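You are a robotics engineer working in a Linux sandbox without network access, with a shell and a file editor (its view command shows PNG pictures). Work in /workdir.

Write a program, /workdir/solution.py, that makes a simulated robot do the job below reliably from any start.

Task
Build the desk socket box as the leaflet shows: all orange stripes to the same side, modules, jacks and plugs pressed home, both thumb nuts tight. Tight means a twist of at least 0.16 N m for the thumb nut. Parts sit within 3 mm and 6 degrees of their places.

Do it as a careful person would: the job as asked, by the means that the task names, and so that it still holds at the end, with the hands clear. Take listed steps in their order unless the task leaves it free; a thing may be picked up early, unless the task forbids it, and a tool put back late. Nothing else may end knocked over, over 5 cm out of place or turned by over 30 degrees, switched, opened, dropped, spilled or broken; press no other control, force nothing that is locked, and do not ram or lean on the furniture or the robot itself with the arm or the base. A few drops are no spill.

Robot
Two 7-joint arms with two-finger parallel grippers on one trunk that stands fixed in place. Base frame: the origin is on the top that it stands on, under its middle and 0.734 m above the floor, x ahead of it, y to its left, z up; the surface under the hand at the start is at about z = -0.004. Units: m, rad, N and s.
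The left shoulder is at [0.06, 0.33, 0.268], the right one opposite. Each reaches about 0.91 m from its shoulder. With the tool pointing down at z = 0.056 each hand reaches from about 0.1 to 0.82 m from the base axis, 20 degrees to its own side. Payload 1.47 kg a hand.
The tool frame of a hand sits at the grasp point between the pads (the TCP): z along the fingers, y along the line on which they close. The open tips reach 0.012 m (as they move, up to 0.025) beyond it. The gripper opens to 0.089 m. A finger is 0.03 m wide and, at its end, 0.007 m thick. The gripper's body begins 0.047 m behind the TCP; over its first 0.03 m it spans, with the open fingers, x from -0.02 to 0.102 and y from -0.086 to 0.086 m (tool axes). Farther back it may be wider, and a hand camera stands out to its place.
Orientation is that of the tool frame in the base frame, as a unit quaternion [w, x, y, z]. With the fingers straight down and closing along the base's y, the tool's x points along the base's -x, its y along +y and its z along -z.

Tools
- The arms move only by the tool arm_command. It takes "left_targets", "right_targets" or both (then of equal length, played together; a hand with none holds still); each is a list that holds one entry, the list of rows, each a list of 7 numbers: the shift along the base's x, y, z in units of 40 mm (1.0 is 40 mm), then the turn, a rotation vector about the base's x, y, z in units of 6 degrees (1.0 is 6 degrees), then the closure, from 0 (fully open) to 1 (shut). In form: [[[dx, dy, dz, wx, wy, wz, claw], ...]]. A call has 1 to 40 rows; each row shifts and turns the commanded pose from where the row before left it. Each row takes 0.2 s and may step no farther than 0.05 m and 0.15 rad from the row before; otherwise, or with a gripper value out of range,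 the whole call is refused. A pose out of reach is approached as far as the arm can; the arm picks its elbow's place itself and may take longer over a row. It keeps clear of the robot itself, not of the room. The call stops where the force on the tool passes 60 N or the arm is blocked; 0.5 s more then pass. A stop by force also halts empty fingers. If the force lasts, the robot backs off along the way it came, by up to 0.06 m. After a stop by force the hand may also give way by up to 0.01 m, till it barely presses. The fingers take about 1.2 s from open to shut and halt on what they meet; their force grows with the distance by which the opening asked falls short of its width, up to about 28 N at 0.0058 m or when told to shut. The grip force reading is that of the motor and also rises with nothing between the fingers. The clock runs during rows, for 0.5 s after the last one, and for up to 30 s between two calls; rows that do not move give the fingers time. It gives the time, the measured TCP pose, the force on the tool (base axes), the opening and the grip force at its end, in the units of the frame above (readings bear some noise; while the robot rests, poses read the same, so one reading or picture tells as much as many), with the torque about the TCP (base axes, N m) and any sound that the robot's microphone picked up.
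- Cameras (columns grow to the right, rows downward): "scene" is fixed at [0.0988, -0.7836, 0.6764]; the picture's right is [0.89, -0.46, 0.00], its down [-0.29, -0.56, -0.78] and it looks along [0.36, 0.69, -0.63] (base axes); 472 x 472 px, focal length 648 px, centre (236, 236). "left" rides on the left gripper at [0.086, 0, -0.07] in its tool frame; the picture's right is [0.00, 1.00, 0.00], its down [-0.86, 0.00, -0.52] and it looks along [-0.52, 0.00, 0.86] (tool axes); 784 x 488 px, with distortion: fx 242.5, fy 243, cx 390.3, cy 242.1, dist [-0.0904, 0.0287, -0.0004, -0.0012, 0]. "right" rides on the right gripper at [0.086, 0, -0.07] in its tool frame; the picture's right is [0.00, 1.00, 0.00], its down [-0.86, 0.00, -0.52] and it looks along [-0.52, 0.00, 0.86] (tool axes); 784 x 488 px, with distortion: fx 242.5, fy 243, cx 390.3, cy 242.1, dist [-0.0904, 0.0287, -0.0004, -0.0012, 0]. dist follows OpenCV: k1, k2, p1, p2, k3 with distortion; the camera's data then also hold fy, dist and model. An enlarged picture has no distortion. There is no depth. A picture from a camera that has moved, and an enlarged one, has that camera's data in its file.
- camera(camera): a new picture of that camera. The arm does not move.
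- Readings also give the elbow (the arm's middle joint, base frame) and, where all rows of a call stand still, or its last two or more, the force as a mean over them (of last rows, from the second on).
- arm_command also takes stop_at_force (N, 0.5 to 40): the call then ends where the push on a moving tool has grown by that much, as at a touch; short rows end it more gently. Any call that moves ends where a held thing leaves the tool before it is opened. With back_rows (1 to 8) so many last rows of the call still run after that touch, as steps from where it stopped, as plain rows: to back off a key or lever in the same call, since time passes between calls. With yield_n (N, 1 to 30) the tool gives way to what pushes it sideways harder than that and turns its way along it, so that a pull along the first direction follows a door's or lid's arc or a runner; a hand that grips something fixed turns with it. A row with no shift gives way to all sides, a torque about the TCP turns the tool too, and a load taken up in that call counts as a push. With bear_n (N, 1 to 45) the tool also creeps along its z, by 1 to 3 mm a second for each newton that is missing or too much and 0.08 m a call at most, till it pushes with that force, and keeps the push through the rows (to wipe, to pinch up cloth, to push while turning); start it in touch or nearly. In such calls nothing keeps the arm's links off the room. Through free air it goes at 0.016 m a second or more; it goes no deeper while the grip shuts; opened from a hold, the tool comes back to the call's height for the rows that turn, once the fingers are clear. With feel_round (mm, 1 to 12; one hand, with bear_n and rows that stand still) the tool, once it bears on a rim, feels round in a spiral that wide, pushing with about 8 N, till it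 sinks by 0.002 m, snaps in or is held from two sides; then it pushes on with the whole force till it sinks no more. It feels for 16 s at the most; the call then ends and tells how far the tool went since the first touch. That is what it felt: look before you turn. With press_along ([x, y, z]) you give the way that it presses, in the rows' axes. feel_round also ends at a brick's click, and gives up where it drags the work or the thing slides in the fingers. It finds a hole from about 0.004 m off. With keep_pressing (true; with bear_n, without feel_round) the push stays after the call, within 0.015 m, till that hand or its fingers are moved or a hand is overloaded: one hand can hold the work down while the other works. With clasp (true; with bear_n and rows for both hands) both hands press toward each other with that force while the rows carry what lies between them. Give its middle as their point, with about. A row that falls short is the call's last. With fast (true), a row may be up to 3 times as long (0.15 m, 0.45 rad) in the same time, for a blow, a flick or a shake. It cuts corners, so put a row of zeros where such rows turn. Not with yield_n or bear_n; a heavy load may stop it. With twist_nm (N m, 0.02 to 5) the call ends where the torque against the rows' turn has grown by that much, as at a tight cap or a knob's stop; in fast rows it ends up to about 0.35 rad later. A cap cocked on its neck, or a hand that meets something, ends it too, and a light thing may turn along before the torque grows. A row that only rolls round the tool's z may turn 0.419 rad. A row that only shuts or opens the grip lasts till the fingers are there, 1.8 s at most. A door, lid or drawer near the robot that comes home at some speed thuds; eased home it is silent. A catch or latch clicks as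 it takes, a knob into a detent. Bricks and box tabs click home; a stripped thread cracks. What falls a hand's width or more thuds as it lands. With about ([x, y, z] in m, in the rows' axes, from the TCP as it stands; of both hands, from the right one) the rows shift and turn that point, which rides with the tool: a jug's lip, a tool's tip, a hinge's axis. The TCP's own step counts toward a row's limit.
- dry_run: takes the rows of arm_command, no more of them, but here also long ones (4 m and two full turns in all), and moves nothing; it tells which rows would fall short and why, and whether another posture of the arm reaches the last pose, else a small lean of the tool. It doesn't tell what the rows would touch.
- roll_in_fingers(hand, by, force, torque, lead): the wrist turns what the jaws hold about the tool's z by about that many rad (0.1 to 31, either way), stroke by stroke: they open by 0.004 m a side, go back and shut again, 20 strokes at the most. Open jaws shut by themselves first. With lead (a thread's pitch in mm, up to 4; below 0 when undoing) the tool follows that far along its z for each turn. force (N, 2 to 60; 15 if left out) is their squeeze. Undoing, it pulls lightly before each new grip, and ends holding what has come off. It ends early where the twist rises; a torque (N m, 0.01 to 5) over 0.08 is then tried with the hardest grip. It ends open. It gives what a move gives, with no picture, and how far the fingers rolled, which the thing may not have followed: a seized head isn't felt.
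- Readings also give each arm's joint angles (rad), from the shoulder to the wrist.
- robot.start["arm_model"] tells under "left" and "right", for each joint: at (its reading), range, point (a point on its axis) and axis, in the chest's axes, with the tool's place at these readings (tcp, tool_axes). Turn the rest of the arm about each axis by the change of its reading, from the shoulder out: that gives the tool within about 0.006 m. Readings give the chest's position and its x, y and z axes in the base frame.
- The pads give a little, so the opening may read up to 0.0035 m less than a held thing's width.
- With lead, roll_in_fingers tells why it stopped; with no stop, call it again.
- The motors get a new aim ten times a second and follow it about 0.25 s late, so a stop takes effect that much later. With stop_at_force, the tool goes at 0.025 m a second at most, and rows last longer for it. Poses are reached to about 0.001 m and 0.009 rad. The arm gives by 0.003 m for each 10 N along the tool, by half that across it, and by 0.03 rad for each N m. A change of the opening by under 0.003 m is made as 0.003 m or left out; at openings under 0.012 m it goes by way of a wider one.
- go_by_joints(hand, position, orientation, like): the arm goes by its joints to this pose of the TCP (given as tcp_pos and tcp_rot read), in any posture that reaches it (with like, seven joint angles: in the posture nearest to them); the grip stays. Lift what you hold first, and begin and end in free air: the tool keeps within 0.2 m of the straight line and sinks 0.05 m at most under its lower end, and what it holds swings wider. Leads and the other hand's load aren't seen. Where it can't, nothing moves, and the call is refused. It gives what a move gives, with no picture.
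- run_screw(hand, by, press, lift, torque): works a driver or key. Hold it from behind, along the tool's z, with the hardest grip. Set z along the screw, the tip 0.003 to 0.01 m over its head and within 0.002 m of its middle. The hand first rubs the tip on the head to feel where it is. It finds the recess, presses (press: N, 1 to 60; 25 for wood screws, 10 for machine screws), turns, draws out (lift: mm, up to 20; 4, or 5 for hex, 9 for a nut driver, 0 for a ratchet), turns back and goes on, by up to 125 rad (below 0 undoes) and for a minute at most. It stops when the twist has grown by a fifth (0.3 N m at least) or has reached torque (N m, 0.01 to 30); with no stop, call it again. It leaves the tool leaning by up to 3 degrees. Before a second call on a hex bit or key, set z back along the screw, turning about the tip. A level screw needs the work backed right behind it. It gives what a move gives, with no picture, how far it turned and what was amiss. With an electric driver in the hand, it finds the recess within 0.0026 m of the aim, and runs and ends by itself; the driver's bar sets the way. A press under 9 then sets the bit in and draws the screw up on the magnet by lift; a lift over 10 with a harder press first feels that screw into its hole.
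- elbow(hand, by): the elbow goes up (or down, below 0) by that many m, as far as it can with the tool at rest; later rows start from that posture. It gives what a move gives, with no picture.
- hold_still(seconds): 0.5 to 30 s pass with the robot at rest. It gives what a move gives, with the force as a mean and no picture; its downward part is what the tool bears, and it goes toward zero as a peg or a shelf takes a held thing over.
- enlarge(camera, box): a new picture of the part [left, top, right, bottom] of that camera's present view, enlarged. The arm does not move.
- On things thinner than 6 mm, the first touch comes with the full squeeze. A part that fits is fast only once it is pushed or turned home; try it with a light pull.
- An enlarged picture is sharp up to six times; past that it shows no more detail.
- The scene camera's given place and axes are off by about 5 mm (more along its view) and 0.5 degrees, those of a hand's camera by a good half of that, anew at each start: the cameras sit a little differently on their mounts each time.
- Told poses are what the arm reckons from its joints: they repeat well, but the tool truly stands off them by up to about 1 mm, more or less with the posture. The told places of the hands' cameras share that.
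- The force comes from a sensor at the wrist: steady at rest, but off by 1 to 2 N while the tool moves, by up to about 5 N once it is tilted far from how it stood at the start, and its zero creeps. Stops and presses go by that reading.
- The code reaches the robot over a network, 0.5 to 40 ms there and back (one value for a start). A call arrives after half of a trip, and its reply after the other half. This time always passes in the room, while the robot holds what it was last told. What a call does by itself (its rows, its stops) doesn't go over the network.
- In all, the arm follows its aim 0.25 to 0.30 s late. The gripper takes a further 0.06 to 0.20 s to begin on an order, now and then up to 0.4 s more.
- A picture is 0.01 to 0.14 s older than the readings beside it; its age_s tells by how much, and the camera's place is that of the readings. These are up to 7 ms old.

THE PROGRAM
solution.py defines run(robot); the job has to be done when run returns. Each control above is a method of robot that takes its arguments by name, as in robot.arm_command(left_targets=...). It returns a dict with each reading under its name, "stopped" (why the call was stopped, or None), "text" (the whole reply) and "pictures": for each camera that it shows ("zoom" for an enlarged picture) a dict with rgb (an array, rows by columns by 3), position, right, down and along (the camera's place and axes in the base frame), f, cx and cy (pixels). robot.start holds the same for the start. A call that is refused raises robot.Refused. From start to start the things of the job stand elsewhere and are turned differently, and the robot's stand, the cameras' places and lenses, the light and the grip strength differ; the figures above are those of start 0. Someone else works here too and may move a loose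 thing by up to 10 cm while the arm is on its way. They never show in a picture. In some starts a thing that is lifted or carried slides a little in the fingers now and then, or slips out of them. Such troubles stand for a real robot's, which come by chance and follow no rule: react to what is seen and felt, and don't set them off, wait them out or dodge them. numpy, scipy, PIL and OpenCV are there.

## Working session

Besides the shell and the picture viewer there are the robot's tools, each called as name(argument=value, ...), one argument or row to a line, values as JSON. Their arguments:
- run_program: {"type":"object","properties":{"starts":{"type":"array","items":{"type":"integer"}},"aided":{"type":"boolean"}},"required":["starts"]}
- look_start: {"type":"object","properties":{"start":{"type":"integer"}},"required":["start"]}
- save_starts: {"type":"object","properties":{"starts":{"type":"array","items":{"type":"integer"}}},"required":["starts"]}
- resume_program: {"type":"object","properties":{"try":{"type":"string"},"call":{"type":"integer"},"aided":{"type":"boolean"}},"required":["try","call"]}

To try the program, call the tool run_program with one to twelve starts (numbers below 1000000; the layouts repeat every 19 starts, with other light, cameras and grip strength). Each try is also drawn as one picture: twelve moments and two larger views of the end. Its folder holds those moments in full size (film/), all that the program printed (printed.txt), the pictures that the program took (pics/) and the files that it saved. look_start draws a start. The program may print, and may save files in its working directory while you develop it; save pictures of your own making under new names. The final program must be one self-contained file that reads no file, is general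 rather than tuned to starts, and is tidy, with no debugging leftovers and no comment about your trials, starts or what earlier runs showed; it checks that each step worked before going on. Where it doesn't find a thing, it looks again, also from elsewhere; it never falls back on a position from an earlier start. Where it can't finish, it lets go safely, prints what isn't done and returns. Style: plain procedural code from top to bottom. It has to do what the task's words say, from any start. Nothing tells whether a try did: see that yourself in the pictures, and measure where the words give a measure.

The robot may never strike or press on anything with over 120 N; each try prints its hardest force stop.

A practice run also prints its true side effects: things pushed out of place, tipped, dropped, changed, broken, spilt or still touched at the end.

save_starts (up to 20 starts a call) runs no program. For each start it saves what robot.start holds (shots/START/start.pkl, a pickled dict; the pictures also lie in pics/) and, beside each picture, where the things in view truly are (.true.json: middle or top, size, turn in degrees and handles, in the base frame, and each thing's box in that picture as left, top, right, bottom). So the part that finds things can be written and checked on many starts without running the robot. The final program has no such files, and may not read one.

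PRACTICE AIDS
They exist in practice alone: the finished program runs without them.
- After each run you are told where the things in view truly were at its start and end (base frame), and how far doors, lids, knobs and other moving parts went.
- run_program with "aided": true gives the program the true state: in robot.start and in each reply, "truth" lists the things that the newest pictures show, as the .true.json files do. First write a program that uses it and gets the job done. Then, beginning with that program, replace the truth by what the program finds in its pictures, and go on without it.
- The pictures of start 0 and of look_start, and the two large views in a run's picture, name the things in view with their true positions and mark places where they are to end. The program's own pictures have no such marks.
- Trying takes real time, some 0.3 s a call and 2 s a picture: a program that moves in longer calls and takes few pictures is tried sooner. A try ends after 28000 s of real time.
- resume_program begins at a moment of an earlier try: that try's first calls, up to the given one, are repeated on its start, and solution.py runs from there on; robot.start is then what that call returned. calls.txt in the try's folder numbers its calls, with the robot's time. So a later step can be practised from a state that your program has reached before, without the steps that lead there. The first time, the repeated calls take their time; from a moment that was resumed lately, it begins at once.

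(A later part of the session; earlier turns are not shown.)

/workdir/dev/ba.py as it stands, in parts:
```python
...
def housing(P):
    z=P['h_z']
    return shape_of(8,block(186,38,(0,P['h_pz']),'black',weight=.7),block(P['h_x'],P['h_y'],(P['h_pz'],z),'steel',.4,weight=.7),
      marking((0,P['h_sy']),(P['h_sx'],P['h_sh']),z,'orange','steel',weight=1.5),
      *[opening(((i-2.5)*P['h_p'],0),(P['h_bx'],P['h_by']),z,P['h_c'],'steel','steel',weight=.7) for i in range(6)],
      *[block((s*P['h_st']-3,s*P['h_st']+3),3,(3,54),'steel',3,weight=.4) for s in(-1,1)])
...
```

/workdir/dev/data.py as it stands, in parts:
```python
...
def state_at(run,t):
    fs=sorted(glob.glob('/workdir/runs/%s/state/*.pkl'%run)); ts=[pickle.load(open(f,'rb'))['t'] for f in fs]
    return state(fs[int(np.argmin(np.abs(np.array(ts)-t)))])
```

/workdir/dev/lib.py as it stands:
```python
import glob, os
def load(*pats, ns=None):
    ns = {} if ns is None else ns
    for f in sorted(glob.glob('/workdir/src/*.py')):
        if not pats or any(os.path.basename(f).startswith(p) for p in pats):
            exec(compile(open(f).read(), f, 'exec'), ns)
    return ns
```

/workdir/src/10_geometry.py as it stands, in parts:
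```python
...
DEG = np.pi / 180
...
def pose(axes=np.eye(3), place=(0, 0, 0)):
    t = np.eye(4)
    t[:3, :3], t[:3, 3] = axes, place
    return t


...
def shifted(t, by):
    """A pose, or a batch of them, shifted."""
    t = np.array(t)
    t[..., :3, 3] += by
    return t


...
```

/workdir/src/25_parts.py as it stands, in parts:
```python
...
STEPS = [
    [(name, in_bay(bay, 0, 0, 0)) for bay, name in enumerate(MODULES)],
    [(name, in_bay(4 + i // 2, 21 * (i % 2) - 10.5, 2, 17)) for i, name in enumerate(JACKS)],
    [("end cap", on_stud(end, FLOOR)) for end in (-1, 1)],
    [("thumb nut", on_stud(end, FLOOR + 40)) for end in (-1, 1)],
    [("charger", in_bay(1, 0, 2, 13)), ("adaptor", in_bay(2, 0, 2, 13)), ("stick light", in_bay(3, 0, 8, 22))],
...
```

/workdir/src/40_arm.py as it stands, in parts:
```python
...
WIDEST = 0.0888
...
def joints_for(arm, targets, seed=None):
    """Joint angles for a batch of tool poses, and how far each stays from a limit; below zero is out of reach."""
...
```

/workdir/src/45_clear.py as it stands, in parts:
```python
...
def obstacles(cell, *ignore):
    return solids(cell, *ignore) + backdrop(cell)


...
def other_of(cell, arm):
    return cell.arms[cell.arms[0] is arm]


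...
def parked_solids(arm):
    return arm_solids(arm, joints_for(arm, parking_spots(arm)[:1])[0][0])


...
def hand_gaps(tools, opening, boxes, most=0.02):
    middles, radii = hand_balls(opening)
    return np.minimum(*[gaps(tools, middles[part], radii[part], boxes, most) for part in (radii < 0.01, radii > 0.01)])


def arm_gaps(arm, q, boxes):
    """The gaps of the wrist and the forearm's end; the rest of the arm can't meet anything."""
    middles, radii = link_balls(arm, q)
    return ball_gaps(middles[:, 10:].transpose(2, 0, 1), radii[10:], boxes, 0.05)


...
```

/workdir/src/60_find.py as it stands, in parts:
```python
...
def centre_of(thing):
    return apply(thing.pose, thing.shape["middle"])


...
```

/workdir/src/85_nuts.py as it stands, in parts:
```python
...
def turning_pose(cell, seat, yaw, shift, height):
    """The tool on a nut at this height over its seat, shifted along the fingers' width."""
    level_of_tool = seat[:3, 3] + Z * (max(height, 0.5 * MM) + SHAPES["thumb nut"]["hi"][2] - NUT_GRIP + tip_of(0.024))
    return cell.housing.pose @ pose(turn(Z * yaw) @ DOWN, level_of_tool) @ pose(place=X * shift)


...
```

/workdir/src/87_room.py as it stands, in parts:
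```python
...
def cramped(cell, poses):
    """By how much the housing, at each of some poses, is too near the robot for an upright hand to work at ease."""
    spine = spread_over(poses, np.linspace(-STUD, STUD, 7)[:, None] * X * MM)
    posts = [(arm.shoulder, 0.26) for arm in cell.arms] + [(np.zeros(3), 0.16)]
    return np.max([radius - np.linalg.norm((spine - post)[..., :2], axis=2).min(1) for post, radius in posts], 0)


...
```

View /workdir/runs/034_start47/film/11_1013s.png

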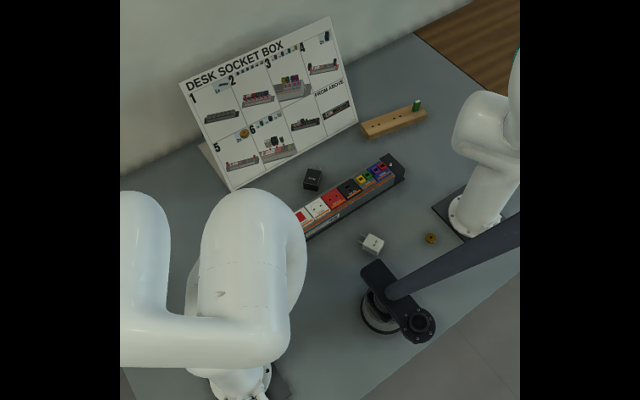

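```bash
cd /workdir && cat src/40_arm.py src/50_motion.py; cat > /tmp/a.py <<'E'
exec(open('/workdir/dev/data.py').read())
c=state_at('034_start47',990)
print(c.housing.pose, cramped(c,c.housing.pose[None]))
for name,seat in [s for st in STEPS for s in st if s[0]=='thumb nut']:
    print((c.housing.pose@seat)[:3,3])
for p in c.parts:
    if not p.seated: print(p.name, None if p.pose is None else centre_of(p))
E
python3 /tmp/a.py
```

```text
# ---------------------------------------------------------------- the arms

WIDEST = 0.0888
SOLVED = [0, 1, 3, 4, 5, 6]  # the third joint is left as it is; at zero it keeps the elbow up


def new_arm(start, hand):
    model = start["arm_model"][hand]
    chest = pose(np.transpose(start["chest axes"]), start["chest position"])
    axis, point = unit(np.array(model["axis"]) @ chest[:3, :3].T), apply(chest, np.array(model["point"]))
    twist = np.zeros((7, 4, 4))
    twist[:, :3, :3] = np.cross(np.eye(3), axis[:, None])
    twist[:, :3, 3] = np.cross(point, axis)
    bones = [(2, point[1], point[3], 0.085), (3, point[3], point[4], 0.06), (5, point[5], point[6], 0.06),
             (4, point[5] - 0.05 * axis[5], point[5] + 0.05 * axis[5], 0.06)]
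    balls = [(link, a + (b - a) * s, radius) for link, a, b, radius in bones for s in np.linspace(0, 1, 6)]
    return Record(hand=hand, side=np.sign(point[0, 1]), at=np.array(model["at"]), range=np.array(model["range"]),
                  axis=axis, point=point, twist=twist, shoulder=point[1], balls=[np.array(v) for v in zip(*balls)],
                  model_tool=chest @ pose(nearest_turn(np.transpose(model["tool_axes"])), model["tcp"]),
                  opening=WIDEST, held=None, failed=[])


def joint_frames(arm, q):
    """How each link has moved from the model's posture, for a batch of joint angles."""
    angle = (q - arm.at)[..., None, None]
    frames = np.eye(4) + np.sin(angle) * arm.twist + (1 - np.cos(angle)) * (arm.twist @ arm.twist)
    for i in range(1, 7):
        frames[:, i] = frames[:, i - 1] @ frames[:, i]
    return frames


def tools_at(arm, q):
    return joint_frames(arm, q)[:, -1] @ arm.model_tool


def joints_for(arm, targets, seed=None):
    """Joint angles for a batch of tool poses, and how far each stays from a limit; below zero is out of reach."""
    q = np.tile([0, 0.2, 0, 2.2, 0, 0.74, 0], (len(targets), 1))
    if seed is None:
        wrist = targets[:, :3, 3] - 0.25 * targets[:, :3, 2] - arm.shoulder
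        q[:, 0] = np.arctan2(wrist[:, 1], wrist[:, 0]) * np.sign(arm.axis[0, 2])
        rest = tools_at(arm, q)[:, :3, :3].transpose(0, 2, 1) @ targets[:, :3, :3]
        roll = np.arctan2(rest[:, 1, 0] - rest[:, 0, 1], rest[:, 0, 0] + rest[:, 1, 1])
        q[:, 6] = roll * np.sign(arm.axis[6] @ arm.model_tool[:3, 2])
    else:
        q[:] = seed
    live, miss, agility = np.arange(len(q)), np.ones(len(q)), np.zeros(len(q))
    for left in range(15, -1, -1):
        frames = joint_frames(arm, q[live])
        tool = frames[:, -1] @ arm.model_tool
        axes = (frames[..., :3, :3] @ arm.axis[..., None])[..., 0]
        points = (frames[..., :3, :3] @ arm.point[..., None])[..., 0] + frames[..., :3, 3]
        rates = np.concatenate([np.cross(axes, tool[:, None, :3, 3] - points), 0.3 * axes], 2)[:, SOLVED]
        twist = 0.5 * np.cross(tool[:, :3, :3], targets[live, :3, :3], axis=1).sum(2)
        error = np.hstack([targets[live, :3, 3] - tool[:, :3, 3], 0.3 * twist])
        size = np.linalg.norm(error, axis=1)
        normal = rates @ rates.transpose(0, 2, 1)
        q[np.ix_(live, SOLVED)] += np.linalg.solve(normal + (1e-4 + 0.1 * size)[:, None, None] * np.eye(6), rates @ error[..., None])[..., 0]
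        done = (size < 0.2 * MM) | (size > 0.97 * miss[live]) & (left < 11) | (left == 0)
        miss[live], agility[live[done]] = size, np.sqrt(np.maximum(np.linalg.eigvalsh(normal[done])[:, 0], 0))
        live = live[~done]
        if not len(live):
            break
    if seed is None:
        q[:, 6] = wrap(q[:, 6])
    slack = np.minimum(q - arm.range[:, 0], arm.range[:, 1] - q).min(1)
    return q, np.where(miss < 1 * MM, np.minimum(slack, 12 * agility), -1.0)
# ---------------------------------------------------------------- moving

DOWN = np.diag([-1.0, 1.0, -1.0])
BERTH = 0.016  # how far a travelling arm keeps off things
CLUTTER = 0.055  # how high a thing may stand that has been moved unseen


class Setback(Exception):
    """A step didn't go as planned."""


def note(cell, reply):
    """Takes over the readings of a reply, and what was heard."""
    for arm in cell.arms:
        read = {key[len(arm.hand) + 1:]: np.array(value) for key, value in reply.items() if key.startswith(arm.hand + "_")}
        arm.tool = pose(Rotation.from_quat(np.roll(read["tcp_rot"], -1)).as_matrix(), read["tcp_pos"])
        arm.q, arm.force, arm.moment, arm.width = read["joint angles"], read["force"], read["moment"], float(read["gripper_width"])
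    cell.heard += "".join(line for line in reply["text"].splitlines() if line.startswith("heard"))
    log(reply)  # dev
    for arm in cell.arms:
        if arm.held and arm.width < arm.grip_width - 6 * MM:
            part, arm.held = arm.held, None
            part.last_seen = arm.tool[:3, 3] * (1, 1, 0)
            raise Setback("the %s slipped out of the fingers" % part.name)
    return reply


def rows_through(start, poses, opening, stride, swing=0.145):
    """Rows for straight lines through the poses, in steps of at most a stride and a swing."""
    rows = []
    for a, b in zip([start, *poses], poses):
        shift, spin = b[:3, 3] - a[:3, 3], turn_between(a, b)
        count = int(max(np.linalg.norm(shift) / stride, np.linalg.norm(spin) / swing)) + 1
        rows += [[*(shift / count / 0.04), *(spin / count / (6 * DEG)), claw_for(opening)]] * count
    return [[float(v) for v in row] for row in rows]


def claw_for(opening):
    return float(np.clip(1 - opening / WIDEST, 0, 1))


def command(cell, arm, rows, **options):
    for first in range(0, len(rows), 40):
        reply = note(cell, cell.robot.arm_command(**{arm.hand + "_targets": [rows[first:first + 40]]}, **options))
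        if reply["stopped"]:
            break
    return reply


def stay(cell, arm, count, **options):
    return command(cell, arm, [[0.0] * 6 + [claw_for(arm.opening)]] * count, **options)


def nudge(cell, arm, shift, stride, **options):
    """Shifts the commanded pose, wherever a load has pushed the tool."""
    return command(cell, arm, rows_through(pose(), [pose(place=shift)], arm.opening, stride), **options)


def set_opening(cell, arm, opening):
    if abs(opening - arm.opening) > 1e-4:
        arm.opening = opening
        stay(cell, arm, 1)


def glide(cell, arm, *poses, stride=0.045, **options):
    return command(cell, arm, rows_through(arm.tool, poses, arm.opening, stride), **options)


def off_by(a, b):
    """A distance between two poses, in which a radian counts as ten centimetres."""
    return np.linalg.norm(a[:3, 3] - b[:3, 3]) + 0.1 * np.linalg.norm(turn_between(a, b))


def line(a, b, count):
    """Poses on the straight way from a to b."""
    spin = turn_between(a, b)
    return np.array([pose(turn(spin * s) @ a[:3, :3], a[:3, 3] * (1 - s) + b[:3, 3] * s) for s in np.linspace(0, 1, count)])


def room_on(arm, tools, q, boxes, opening):
    """The least gap of the arm, the hand and its load at each of some poses."""
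    gap = np.minimum(np.min([hand_gaps(tools, w, boxes) for w in {arm.width, opening}], 0), arm_gaps(arm, q, boxes))
    return np.minimum(gap, load_gaps(tools, arm.held.shape, arm.in_hand, boxes)) if arm.held else gap


def keeps_clear(arm, tools, q, boxes, opening):
    """Whether the arm and its load stay off everything on a way; near its ends, as far off as they are there."""
    gap = room_on(arm, tools, q, boxes, opening)
    gone = 0.1 * np.cumsum([0] + [off_by(a, b) for a, b in zip(tools, tools[1:])])
    return (gap >= np.minimum(BERTH, np.minimum(gap[0] + gone, gap[-1] + gone[-1] - gone) - 2 * MM)).all()


def swings_clear(arm, a, b, boxes, opening):
    """Whether the joints can turn evenly from one posture to another, with the tool near the straight line."""
    q = np.linspace(a, b, int(np.abs(b - a).max() / 0.04) + 2)
    tools = tools_at(arm, q)
    stray = tools[:, :3, 3] - np.linspace(tools[0, :3, 3], tools[-1, :3, 3], len(q))
    return np.linalg.norm(stray, axis=1).max() < 0.17 and stray[:, 2].min() > -0.04 and keeps_clear(arm, tools, q, boxes, opening)


def lifts(arm, t, q, boxes, opening):
    """Poses straight over t that the arm gets to from there, and their joint angles."""
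    tools = np.array([shifted(t, Z * height) for height in np.arange(0, 0.34, 0.015)])
    joints, slack = joints_for(arm, tools, q)
    gap = room_on(arm, tools, joints, boxes, opening)
    good = np.logical_and.accumulate((slack > min(0.03, max(slack[0] - 0.01, -0.5))) & (gap > min(0, gap[0] - 2 * MM)))
    return tools[good], joints[good]


def way(cell, arm, target, q, boxes, opening, floor):
    """The quickest clear way to the target: straight up, across by the joints from stop to stop, straight down."""
    places = [arm.shoulder * (1, 1, 0) + turn(Z * -arm.side * bearing) @ (radius, 0, height)
              for bearing in np.arange(-1.2, 1.6, 0.45) for radius in (0.25, 0.34, 0.45) for height in (0.2, 0.37)]
    vias = joints_for(arm, np.array([pose(DOWN, place) for place in places]))[0]
    vias[:, 6] = (arm.q[6] + q[6]) / 2
    ups, downs = lifts(arm, arm.tool, arm.q, boxes, opening), lifts(arm, target, q, boxes, opening)
    stops, joints = (np.concatenate(lists) for lists in zip(ups, (tools_at(arm, vias), vias), downs))
    good = room_on(arm, stops, joints, [floor], opening) > BERTH - 4 * MM
    good[len(ups[0]):][:len(vias)] = room_on(arm, tools_at(arm, vias), vias, boxes, opening) > BERTH
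    times = np.zeros((len(stops) + 2,) * 2)
    times[:-2, :-2] = (1 + np.abs(joints[:, None] - joints).max(2) + 0.2 * cell.dice.random(len(stops))) * good * good[:, None]
    times[-2, :len(ups[0])] = 0.01 + 5 * (ups[0][:, 2, 3] - arm.tool[2, 3])
    times[len(stops) - len(downs[0]):-2, -1] = 0.01 + 5 * (downs[0][:, 2, 3] - target[2, 3])
    checked = set()
    for _ in range(400):
        before, path = dijkstra(times, indices=len(stops), return_predecessors=True)[1], [len(stops) + 1]
        while path[0] >= 0:
            path.insert(0, before[path[0]])
        path = path[2:-1]
        if not path:
            break
        for a, b in zip(path, path[1:]):
            if (a, b) not in checked and not swings_clear(arm, joints[a], joints[b], boxes + [floor], opening):
                times[np.ix_(*[np.nonzero(np.linalg.norm(stops[:, :3, 3] - stops[i, :3, 3], axis=1) < 0.02)[0] for i in (a, b)])] = 0
                break
            checked.add((a, b))
        else:
            return stops[path], joints[path]
    arm.failed.append(target)
    raise Setback("found no clear way for the %s arm" % arm.hand)


def by_joints(cell, arm, target, q):
    """Goes to a posture by the joints; where the robot refuses that, by rows along the same way if those get there."""
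    quaternion = np.roll(Rotation.from_matrix(target[:3, :3]).as_quat(), 1)
    try:
        return note(cell, cell.robot.go_by_joints(hand=arm.hand, position=target[:3, 3].tolist(), orientation=quaternion.tolist(), like=q.tolist()))
    except cell.robot.Refused:
        rows = rows_through(arm.tool, [*tools_at(arm, np.linspace(arm.q, q, 8)[1:-1]), target], arm.opening, 0.045)
        trial = cell.robot.dry_run(**{arm.hand + "_targets": [rows[:40]]})
        log("refused", arm.hand, "from", arm.tool[:3, 3], arm.q, "to", target[:3, 3], q, traceback.format_exc().split("\n")[-2], trial["text"][-150:])  # dev
        return trial if "would fall short" in trial["text"] else command(cell, arm, rows)


def arrived(arm, reply, target, within=6 * MM):
    if reply["stopped"] or off_by(arm.tool, target) > within:
        arm.failed.append(target)
        raise Setback("the %s arm didn't arrive: %s" % (arm.hand, reply["stopped"]))


def travel(cell, arm, target, opening=None):
    """Takes the tool to a pose in free air, and then sets the opening of empty fingers."""
    q, slack = joints_for(arm, target[None])
    if slack[0] < 0:
        raise Setback("a pose is out of the %s arm's reach" % arm.hand)
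    opening = arm.opening if opening is None else opening
    width, other = arm.width if arm.held else opening, other_of(cell, arm)
    boxes, floor = obstacles(cell) + arm_solids(other, other.q) + [desk_top(cell, 0)], desk_top(cell, CLUTTER)
    far = bool(np.linalg.norm(arm.tool[:2, 3] - target[:2, 3]) > 0.03)
    straight = line(arm.tool, target, 16), np.linspace(arm.q, q[0], 16)
    if np.abs(q[0] - arm.q).max() > 0.5 or far and room_on(arm, *straight, [floor], width).min() < 0 or not keeps_clear(arm, *straight, boxes, width):
        stops, joints = way(cell, arm, target, q[0], boxes, width, floor)
        if stops[0][2, 3] > arm.tool[2, 3] + 4 * MM:
            arrived(arm, glide(cell, arm, stops[0]), stops[0])
        for stop, angles in zip(stops[1:], joints[1:]):
            arrived(arm, by_joints(cell, arm, stop, angles), stop)
        log("travel", arm.hand, len(stops), "level", stops[-1][2, 3], "planned", joints[-1], "off", np.abs(arm.q - joints[-1]).max())  # dev
    if off_by(arm.tool, target) > 1 * MM or opening != arm.opening:
        arm.opening = opening
        arrived(arm, glide(cell, arm, target), target)


[[ 0.022  1.     0.     0.278]
 [-1.     0.022  0.    -0.08 ]
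 [-0.    -0.     1.    -0.007]
 [ 0.     0.     0.     1.   ]] [0.02]
[0.275 0.079 0.038]
[ 0.282 -0.238  0.038]
thumb nut [ 0.074 -0.2    0.   ]
charger [ 0.138 -0.072  0.005]
adaptor [ 0.375 -0.058  0.008]
stick light [ 0.397 -0.434  0.031]
```

```bash
cd /workdir && grep -n "def strain" -A8 src/*.py; grep -n "def misgiving" -A8 src/*.py; cat > /tmp/a.py <<'E'
exec(open('/workdir/dev/data.py').read())
c=state_at('034_start47',990)
seat=[s for st in STEPS for s in st if s[0]=='thumb nut'][1][1]
nut=[p for p in c.parts if p.name=='thumb nut' and not p.seated][0]
print(c.arms[1].range.T)
for arm in c.arms:
    tools=np.array([turning_pose(c,seat,y,0,0.005) for y in np.arange(0,360,30)*DEG])
    q,sl=joints_for(arm,tools); ql,sll=joints_for(arm,shifted(tools,Z*0.085),q)
    other=parked_solids(other_of(c,arm)); boxes=obstacles(c,nut)
    print(arm.hand, arm.shoulder); print(q[0],ql[0]); print('slack',sl,sll); print('hand',hand_gaps(tools,0.03,boxes)); print('arm',arm_gaps(arm,q,boxes),arm_gaps(arm,q,other)); print('hand other',hand_gaps(tools,WIDEST,other,0.05),hand_gaps(shifted(tools,Z*.1),WIDEST,other,0.05))
E
python3 /tmp/a.py
```

```text
src/55_look.py:72:def strain(slack, gap):
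src/55_look.py-73-    """What it costs to come near a joint's limit or an obstacle; without end beyond them."""
src/55_look.py-74-    cost = 3 * np.clip(1 - slack / 0.45, 0, None) ** 2 + 3 * np.clip(1 - gap / (8 * MM), 0, None) ** 2
src/55_look.py-75-    return np.where((slack > 0.06) & (gap > 0), cost, np.inf)
src/55_look.py-76-
src/55_look.py-77-
src/55_look.py-78-def misgiving(arm, tools):
src/55_look.py-79-    """What it costs to try poses like those at which the arm has failed."""
src/55_look.py-80-    apart = [np.linalg.norm(tools[:, :2, 3] - t[:2, 3], axis=1) / 0.06 + np.linalg.norm(tools[:, :3, :3] - t[:3, :3], axis=(1, 2)) / 0.4
src/55_look.py:78:def misgiving(arm, tools):
src/55_look.py-79-    """What it costs to try poses like those at which the arm has failed."""
src/55_look.py-80-    apart = [np.linalg.norm(tools[:, :2, 3] - t[:2, 3], axis=1) / 0.06 + np.linalg.norm(tools[:, :3, :3] - t[:3, :3], axis=(1, 2)) / 0.4
src/55_look.py-81-             for t in arm.failed]
src/55_look.py-82-    return sum(4 * np.exp(-distance ** 2) for distance in apart)
src/55_look.py-83-
src/55_look.py-84-
src/55_look.py-85-def effort(arm, q):
src/55_look.py-86-    return 0.15 * np.abs(q - arm.q).max(-1)
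[[-3.054 -2.025 -3.054 -0.052 -3.054 -1.658 -3.054]
 [ 3.054  2.059  3.054  3.159  3.054  3.107  3.054]]
left [0.06  0.33  0.268]
[1.199 0.634 0.    1.597 0.    0.91  2.792] [1.199 0.529 0.    1.51  0.    1.102 2.792]
slack [0.262 0.087 0.61  1.134 1.201 1.201 1.201 1.202 1.202 1.202 1.202 0.786] [0.262 0.087 0.61  1.129 1.129 1.129 1.13  1.13  1.13  1.13  1.13  0.786]
hand [ 0.006 -0.003 -0.003 -0.003 -0.003 -0.002  0.006 -0.003 -0.003 -0.003 -0.003 -0.002]
arm [0.05 0.05 0.05 0.05 0.05 0.05 0.05 0.05 0.05 0.05 0.05 0.05] [-0.022 -0.022 -0.022 -0.022 -0.022 -0.022 -0.022 -0.022 -0.022 -0.022 -0.022 -0.022]
hand other [ 0.028  0.028  0.028  0.006 -0.     0.022  0.028  0.028  0.028  0.028  0.028  0.028] [-0.004 -0.009  0.007 -0.029 -0.037 -0.01  -0.004 -0.009  0.01   0.011  0.011  0.015]
right [ 0.06  -0.33   0.268]
[ 0.393 -0.55   0.     3.026  0.     0.666 -1.201] [ 0.393 -0.793  0.     2.882  0.     1.053 -1.201]
slack [0.133 0.133 0.133 0.133 0.066 0.133 0.133 0.133 0.133 0.133 0.133 0.133] [0.277 0.277 0.277 0.277 0.066 0.277 0.277 0.277 0.277 0.277 0.277 0.277]
hand [ 0.006 -0.003 -0.003 -0.003 -0.003 -0.002  0.006 -0.003 -0.003 -0.003 -0.003 -0.002]
arm [0.002 0.002 0.002 0.002 0.002 0.002 0.002 0.002 0.002 0.002 0.002 0.002] [0.05 0.05 0.05 0.05 0.05 0.05 0.05 0.05 0.05 0.05 0.05 0.05]
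hand other [0.05 0.05 0.05 0.05 0.05 0.05 0.05 0.05 0.05 0.05 0.05 0.05] [0.05 0.05 0.05 0.05 0.05 0.05 0.05 0.05 0.05 0.05 0.05 0.05]
```

```bash
cd /workdir && dev/T 034_start60 780 930 170 | head -70; echo ...; dev/T 034_start60 1130 1390 170 | head -90
```

```text
780.7 >> stopped in row 5 TOUCH
780.7 pushed [1.19 -0.03 40.04] [0. -0.1 0.9]
786.8 >> the left tool went since the first touch: [-0.00, -0.00, -0.04] | stopped in row 3: it sank and bears again, or is held from two sides
786.8 felt [0.7 0.49 -0.29] [0.2 0.2 0.8]
793.4 ===== end cap
793.4 plan end cap 4.27 direct 4.81 here 1.75 there 0.11
798.5 inspect end cap -> end cap 0.81 0.13 0.18 [10.27 -5.60 39.57] [-32.16 -176.96 0.57] {p110,111}
798.5 SETBACK the end cap needs another grasp
803.1 ===== end cap
803.1 plan end cap 7.68 direct inf here 0.50 there 0.11
810.0 inspect end cap -> end cap 0.73 0.71 0.78 [-1.98 1.48 -0.79] [0.17 -0.00 -0.11] {p112,113}
817.6 gripped end cap 66.1 of 65.8 off [0.14 0.26 -0.29] [0.23 -0.14 -0.28] [0.9 0. 0.5] 27.7
819.0 load end cap 0.98 [-0.23 0.02 0.04] [-0.23 -0.01 0.05] or 1.0 [-0.27 0.01 1.43] 3.89 {p114}
826.2 load end cap 0.42 [0.72 0.00 0.53] [-0.00 -0.32 -0.00] or 1.0 [-1.50 -0.02 2.48] -5.81 {p115}
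826.2 SLID
830.8 put down end cap -1.65 [0.9 -0.4 1.6] {p116}
834.1 plan end cap 3.86 direct 10.02 here 0.29 there 0.11
847.5 inspect end cap -> end cap 0.96 0.75 0.75 [-19.87 -34.76 -2.08] [0.14 -0.17 -179.89] {p117,118}
847.5 SETBACK the end cap needs another grasp
851.9 ===== end cap
851.9 plan end cap 3.95 direct inf here 0.29 there 0.11
861.4 inspect end cap -> end cap 0.78 0.78 0.78 [-0.35 -0.33 -0.22] [-0.12 0.09 -0.02] {p119,120}
868.0 gripped end cap 66.1 of 65.8 off [-0.13 -0.18 1.37] [-0.23 -0.00 0.05] [0.8 -0.1 0.9] 27.6
869.6 load end cap 0.58 [0.15 0.00 0.19] [-0.11 0.27 0.05] or 1.0 [0.20 -0.00 0.31] 1.11 {p121}
869.6 SLID
871.0 refused left from [0.371 -0.388 0.163] [0.972 0.981 0.016 1.023 1.079 0.96 -1.7] to [0.436 -0.359 0.142] [1.041 0.858 0. 1.254 0.499 0.493 2.375] Refused: it found 
878.5 load end cap 1.0 [-0.04 0.00 0.01] [0.00 0.01 -0.01] or 0.92 [-0.56 0.04 1.11] 1.03 {p122}
883.1 >> stopped in row 15 TOUCH {p123}
883.1 put down end cap -0.35 [0.7 -0.2 1.]
885.7 plan end cap 0.21 direct 0.21 here 0.10 there 0.11
896.9 inspect end cap -> end cap 0.97 0.75 0.75 [1.88 -13.82 0.32] [0.50 -1.37 -179.98] {p124,125}
896.9 SETBACK the end cap needs another grasp
900.8 ===== end cap
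900.8 plan end cap 0.21 direct 0.21 here 0.10 there 0.11
906.1 inspect end cap -> end cap 0.89 0.89 0.89 [0.19 0.03 0.26] [0.22 0.19 0.16] {p126,127}
912.4 gripped end cap 66.1 of 65.8 off [0.19 -0.36 -0.53] [-0.12 0.06 -0.28] [0.3 -1.6 -0.2] 27.3
913.7 load end cap 0.78 [-0.14 0.01 -0.09] [0.06 0.09 0.03] or 0.83 [-0.24 -0.06 -0.01] 0.18 {p128}
918.3 load end cap 0.85 [-0.08 0.02 0.04] [0.04 0.07 0.01] or 0.87 [-0.19 0.02 0.12] 0.20 {p129}
918.3 seat seen 0.88 [0.58 1.15 0.54] 0.32 {p130}
920.5 lined up [0.12 0.10 52.08] [-0.14 -0.36 0.14] lean 0.51
928.2 inserted [0.31 -0.59 -0.14] [-0.4 -2.8 -0.4]
...
1141.3 >> stopped in row 30: the torque grew by the amount asked
1141.3 stroke 210.0 True 0.54 [0.9 -0.8 0.6] -0.02 24.1 27.6 [0.59 -0.41 -0.07]
1144.9 seat seen 0.59 [0.15 0.21 0.30] -0.05 {p146}
1144.9 nut seen 0.86 [-0.07 -0.14 0.04] 21.26
1152.6 >> stopped in row 6: the torque grew by the amount asked
1152.6 stroke 30.0 True 0.04 [0. -0.3 1.] -0.01 24.1 28.0 [0.73 0.16 0.59]
1154.8 seat seen 0.58 [-0.11 -0.03 0.42] 0.05 {p147}
1154.8 nut seen 0.82 [-0.10 -0.10 0.05] 21.70
1154.8 tightened 2 0.05
1161.9 ===== thumb nut
1161.9 plan thumb nut 3.49 direct 3.49 here 1.45 there 1.69
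1168.9 inspect thumb nut -> thumb nut 0.93 0.91 0.93 [0.04 0.14 -0.16] [0.12 -0.04 0.67] {p148,149}
1174.6 gripped thumb nut 23.4 of 24.2 off [0.13 -0.33 0.45] [0.01 0.16 -0.50] [0.9 -0.3 0.5] 27.6
1176.0 load thumb nut 0.84 [-0.08 -0.01 -0.14] [0.00 -0.04 0.00] or 0.84 [0.24 0.01 -0.48] -0.15 {p150}
1177.6 >> stopped: the held thing left the tool
1177.6 SETBACK the thumb nut slipped out of the fingers
1182.8 housing [324.65 113.65 -5.38] [0.17 -0.00 -104.21] 0.89 {p151}
1185.8 housing [324.63 113.38 -5.42] [0.15 -0.01 -104.20] 0.88 {p152}
1185.8 in seat thumb nut 0.00
1185.8 on top thumb nut 0.04 0.0 True
1185.8 on top thumb nut 0.04 0.0 True
1185.8 on top thumb nut 0.04 0.0 True
1185.8 on top thumb nut 0.04 0.0 True
1185.8 on top thumb nut 0.04 0.17 True
1185.8 on top thumb nut 0.04 0.17 True
1185.8 on top thumb nut 0.04 0.17 True
1185.8 on top thumb nut 0.04 0.17 True
1185.8 search ['thumb nut'] [0.262 -0.165 0.01]
1197.7 in seat thumb nut 0.0 {p153}
1197.7 FOUND [('housing', 1.0), ('leaflet', 0.0), ('stand', 0.97), ('switch module', 0.5), ('white socket module', 0.5), ('red socket module', 0.5), ('charging module', 0
1199.5 ===== thumb nut
1199.5 plan thumb nut 7.79 direct inf here 2.31 there 1.69
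1205.0 SETBACK the thumb nut isn't where it was {p154}
1211.3 housing [323.81 115.23 -4.75] [0.10 -0.03 -104.09] 0.88 {p155}
1215.7 housing [323.49 115.25 -4.81] [-0.04 0.38 -104.12] 0.84 {p156}
1215.7 in seat thumb nut 0.03
1215.7 search ['thumb nut'] [0.262 -0.255 0.01]
1222.7 in seat thumb nut 0.06 {p157}
1222.7 FOUND [('housing', 1.0), ('leaflet', 0.0), ('stand', 0.97), ('switch module', 0.5), ('white socket module', 0.5), ('red socket module', 0.5), ('charging module', 0
1224.6 ===== thumb nut
1224.6 plan thumb nut 8.16 direct inf here 2.74 there 1.69
1231.9 inspect thumb nut -> thumb nut 0.54 0.38 0.56 [-0.74 -0.68 14.08] [93.94 -153.36 0.04] {p158,159}
1231.9 SETBACK the thumb nut needs another grasp
1240.8 housing [323.84 114.49 -5.] [0.42 0.10 -104.09] 0.85 {p160}
1244.5 housing [323.99 114.71 -5.16] [0.44 0.10 -104.06] 0.85 {p161}
1244.5 FOUND [('housing', 1.0), ('leaflet', 0.0), ('stand', 0.97), ('switch module', 0.5), ('white socket module', 0.5), ('red socket module', 0.5), ('charging module', 0
1249.6 ===== thumb nut
1249.6 plan thumb nut inf direct inf here inf there 1.69
1249.6 SETBACK found no way to carry the thumb nut
1255.4 housing [324.01 114.62 -5.07] [0.42 0.07 -104.06] 0.85 {p162}
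1259.3 housing [324.03 114.59 -5.29] [0.40 0.09 -104.08] 0.85 {p163}
1259.3 FOUND [('housing', 1.0), ('leaflet', 0.0), ('stand', 0.97), ('switch module', 0.5), ('white socket module', 0.5), ('red socket module', 0.5), ('charging module', 0
1264.6 ===== thumb nut
1264.6 plan thumb nut inf direct inf here inf there 1.69
1264.6 plan charger 3.09 direct 3.09 here 1.54 there 1.54
1272.0 inspect charger -> charger 0.63 0.66 0.59 [0.07 -0.23 -0.30] [-0.23 -0.07 -0.08] {p164,165}
1278.6 gripped charger 36.0 of 36.0 off [-0.22 0.05 -0.02] [0.14 0.07 -0.23] [0. -1.7 0.4] 26.8
1280.0 load charger 0.81 [-0.09 0.05 0.04] [0.10 -0.03 0.02] or 0.80 [-1.14 0.08 4.40] 6.54 {p166}
1284.1 load charger 0.27 [-0.12 0.02 -0.05] [0.09 0.08 0.03] or 0.87 [0.23 0.04 4.28] 8.62 {p167}
1284.1 SLID
1288.7 >> stopped in row 16 TOUCH {p168}
1288.7 put down charger -0.38 [0.4 -1.6 0.2]
1291.3 SETBACK found no way to carry the thumb nut
1297.1 housing [323.68 114.96 -5.02] [0.21 -0.1 -104.13] 0.88 {p169}
1300.3 housing [323.57 115.01 -5.11] [0.24 -0.09 -104.11] 0.87 {p170}
1300.3 FOUND [('housing', 1.0), ('leaflet', 0.0), ('stand', 0.97), ('switch module', 0.5), ('white socket module', 0.5), ('red socket module', 0.5), ('charging module', 0
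1304.8 ===== thumb nut
1304.8 plan thumb nut inf direct inf here inf there 1.69
1304.8 SETBACK found no way to carry the thumb nut
1309.7 housing [323.53 115.21 -4.70] [0.02 0.31 -104.13] 0.83 {p171}
1312.7 housing [323.39 115.22 -4.82] [-0.08 0.44 -104.14] 0.88 {p172}
1312.7 FOUND [('housing', 1.0), ('leaflet', 0.0), ('stand', 0.97), ('switch module', 0.5), ('white socket module', 0.5), ('red socket module', 0.5), ('charging module', 0
1317.3 ===== thumb nut
1317.3 plan thumb nut inf direct inf here inf there 1.69
1317.3 plan charger 1.50 direct 1.50 here 0.75 there 0.75
1323.6 inspect charger -> charger 0.70 0.70 0.69 [-0.36 0.12 -0.50] [0.41 0.19 -0.14] {p173,174}
1329.6 gripped charger 36.0 of 36.0 off [0.23 0.24 0.58] [0.01 -0.17 -0.01] [0.1 -1.6 0.7] 28.3
1331.0 load charger 0.83 [-0.12 0.02 -0.04] [-0.07 0.03 0.00] or 0.77 [-0.33 -0.04 0.12] 0.06 {p175}
1332.3 load charger 0.78 [-0.07 -0.00 0.05] [-0.06 -0.04 0.01] or 0.76 [-0.23 -0.06 0.21] -0.12 {p176}
1336.6 >> stopped in row 15 TOUCH {p177}
1336.6 put down charger -0.87 [0.3 -1.8 0.5]
1339.0 SETBACK found no way to carry the thumb nut
1345.5 housing [323.84 114.97 -5.21] [0.36 -0.10 -104.15] 0.86 {p178}
1345.5 housing [323.80 114.91 -5.20] [0.37 -0.10 -104.14] 0.86 {p179}
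1345.5 FOUND [('housing', 1.0), ('leaflet', 0.0), ('stand', 0.97), ('switch module', 0.5), ('white socket module', 0.5), ('red socket module', 0.5), ('charging module', 0
1352.3 ===== thumb nut
1352.3 plan thumb nut inf direct inf here inf there 1.69
1352.3 SETBACK found no way to carry the thumb nut
1356.1 housing [323.80 114.94 -5.15] [0.37 -0.10 -104.14] 0.86 {p180}
1359.8 housing [323.87 115.14 -4.87] [0.25 -0.08 -104.11] 0.88 {p181}
```

```bash
cd /workdir && dev/V 034_start60 3 0.55 153 154 157 158 159 150; ls runs/034_start60/pics | tail -3; python3 - <<'E'
import json,glob
f=sorted(glob.glob('/workdir/runs/034_start60/pics/*.true.json'))
print(len(f))
E
tail -5 runs/034_start60/printed.txt | cut -c1-300
```

```text
858_zoom.png
859_zoom.json
859_zoom.png
0
Not done: thumb nut, charger, adaptor, stick light
```

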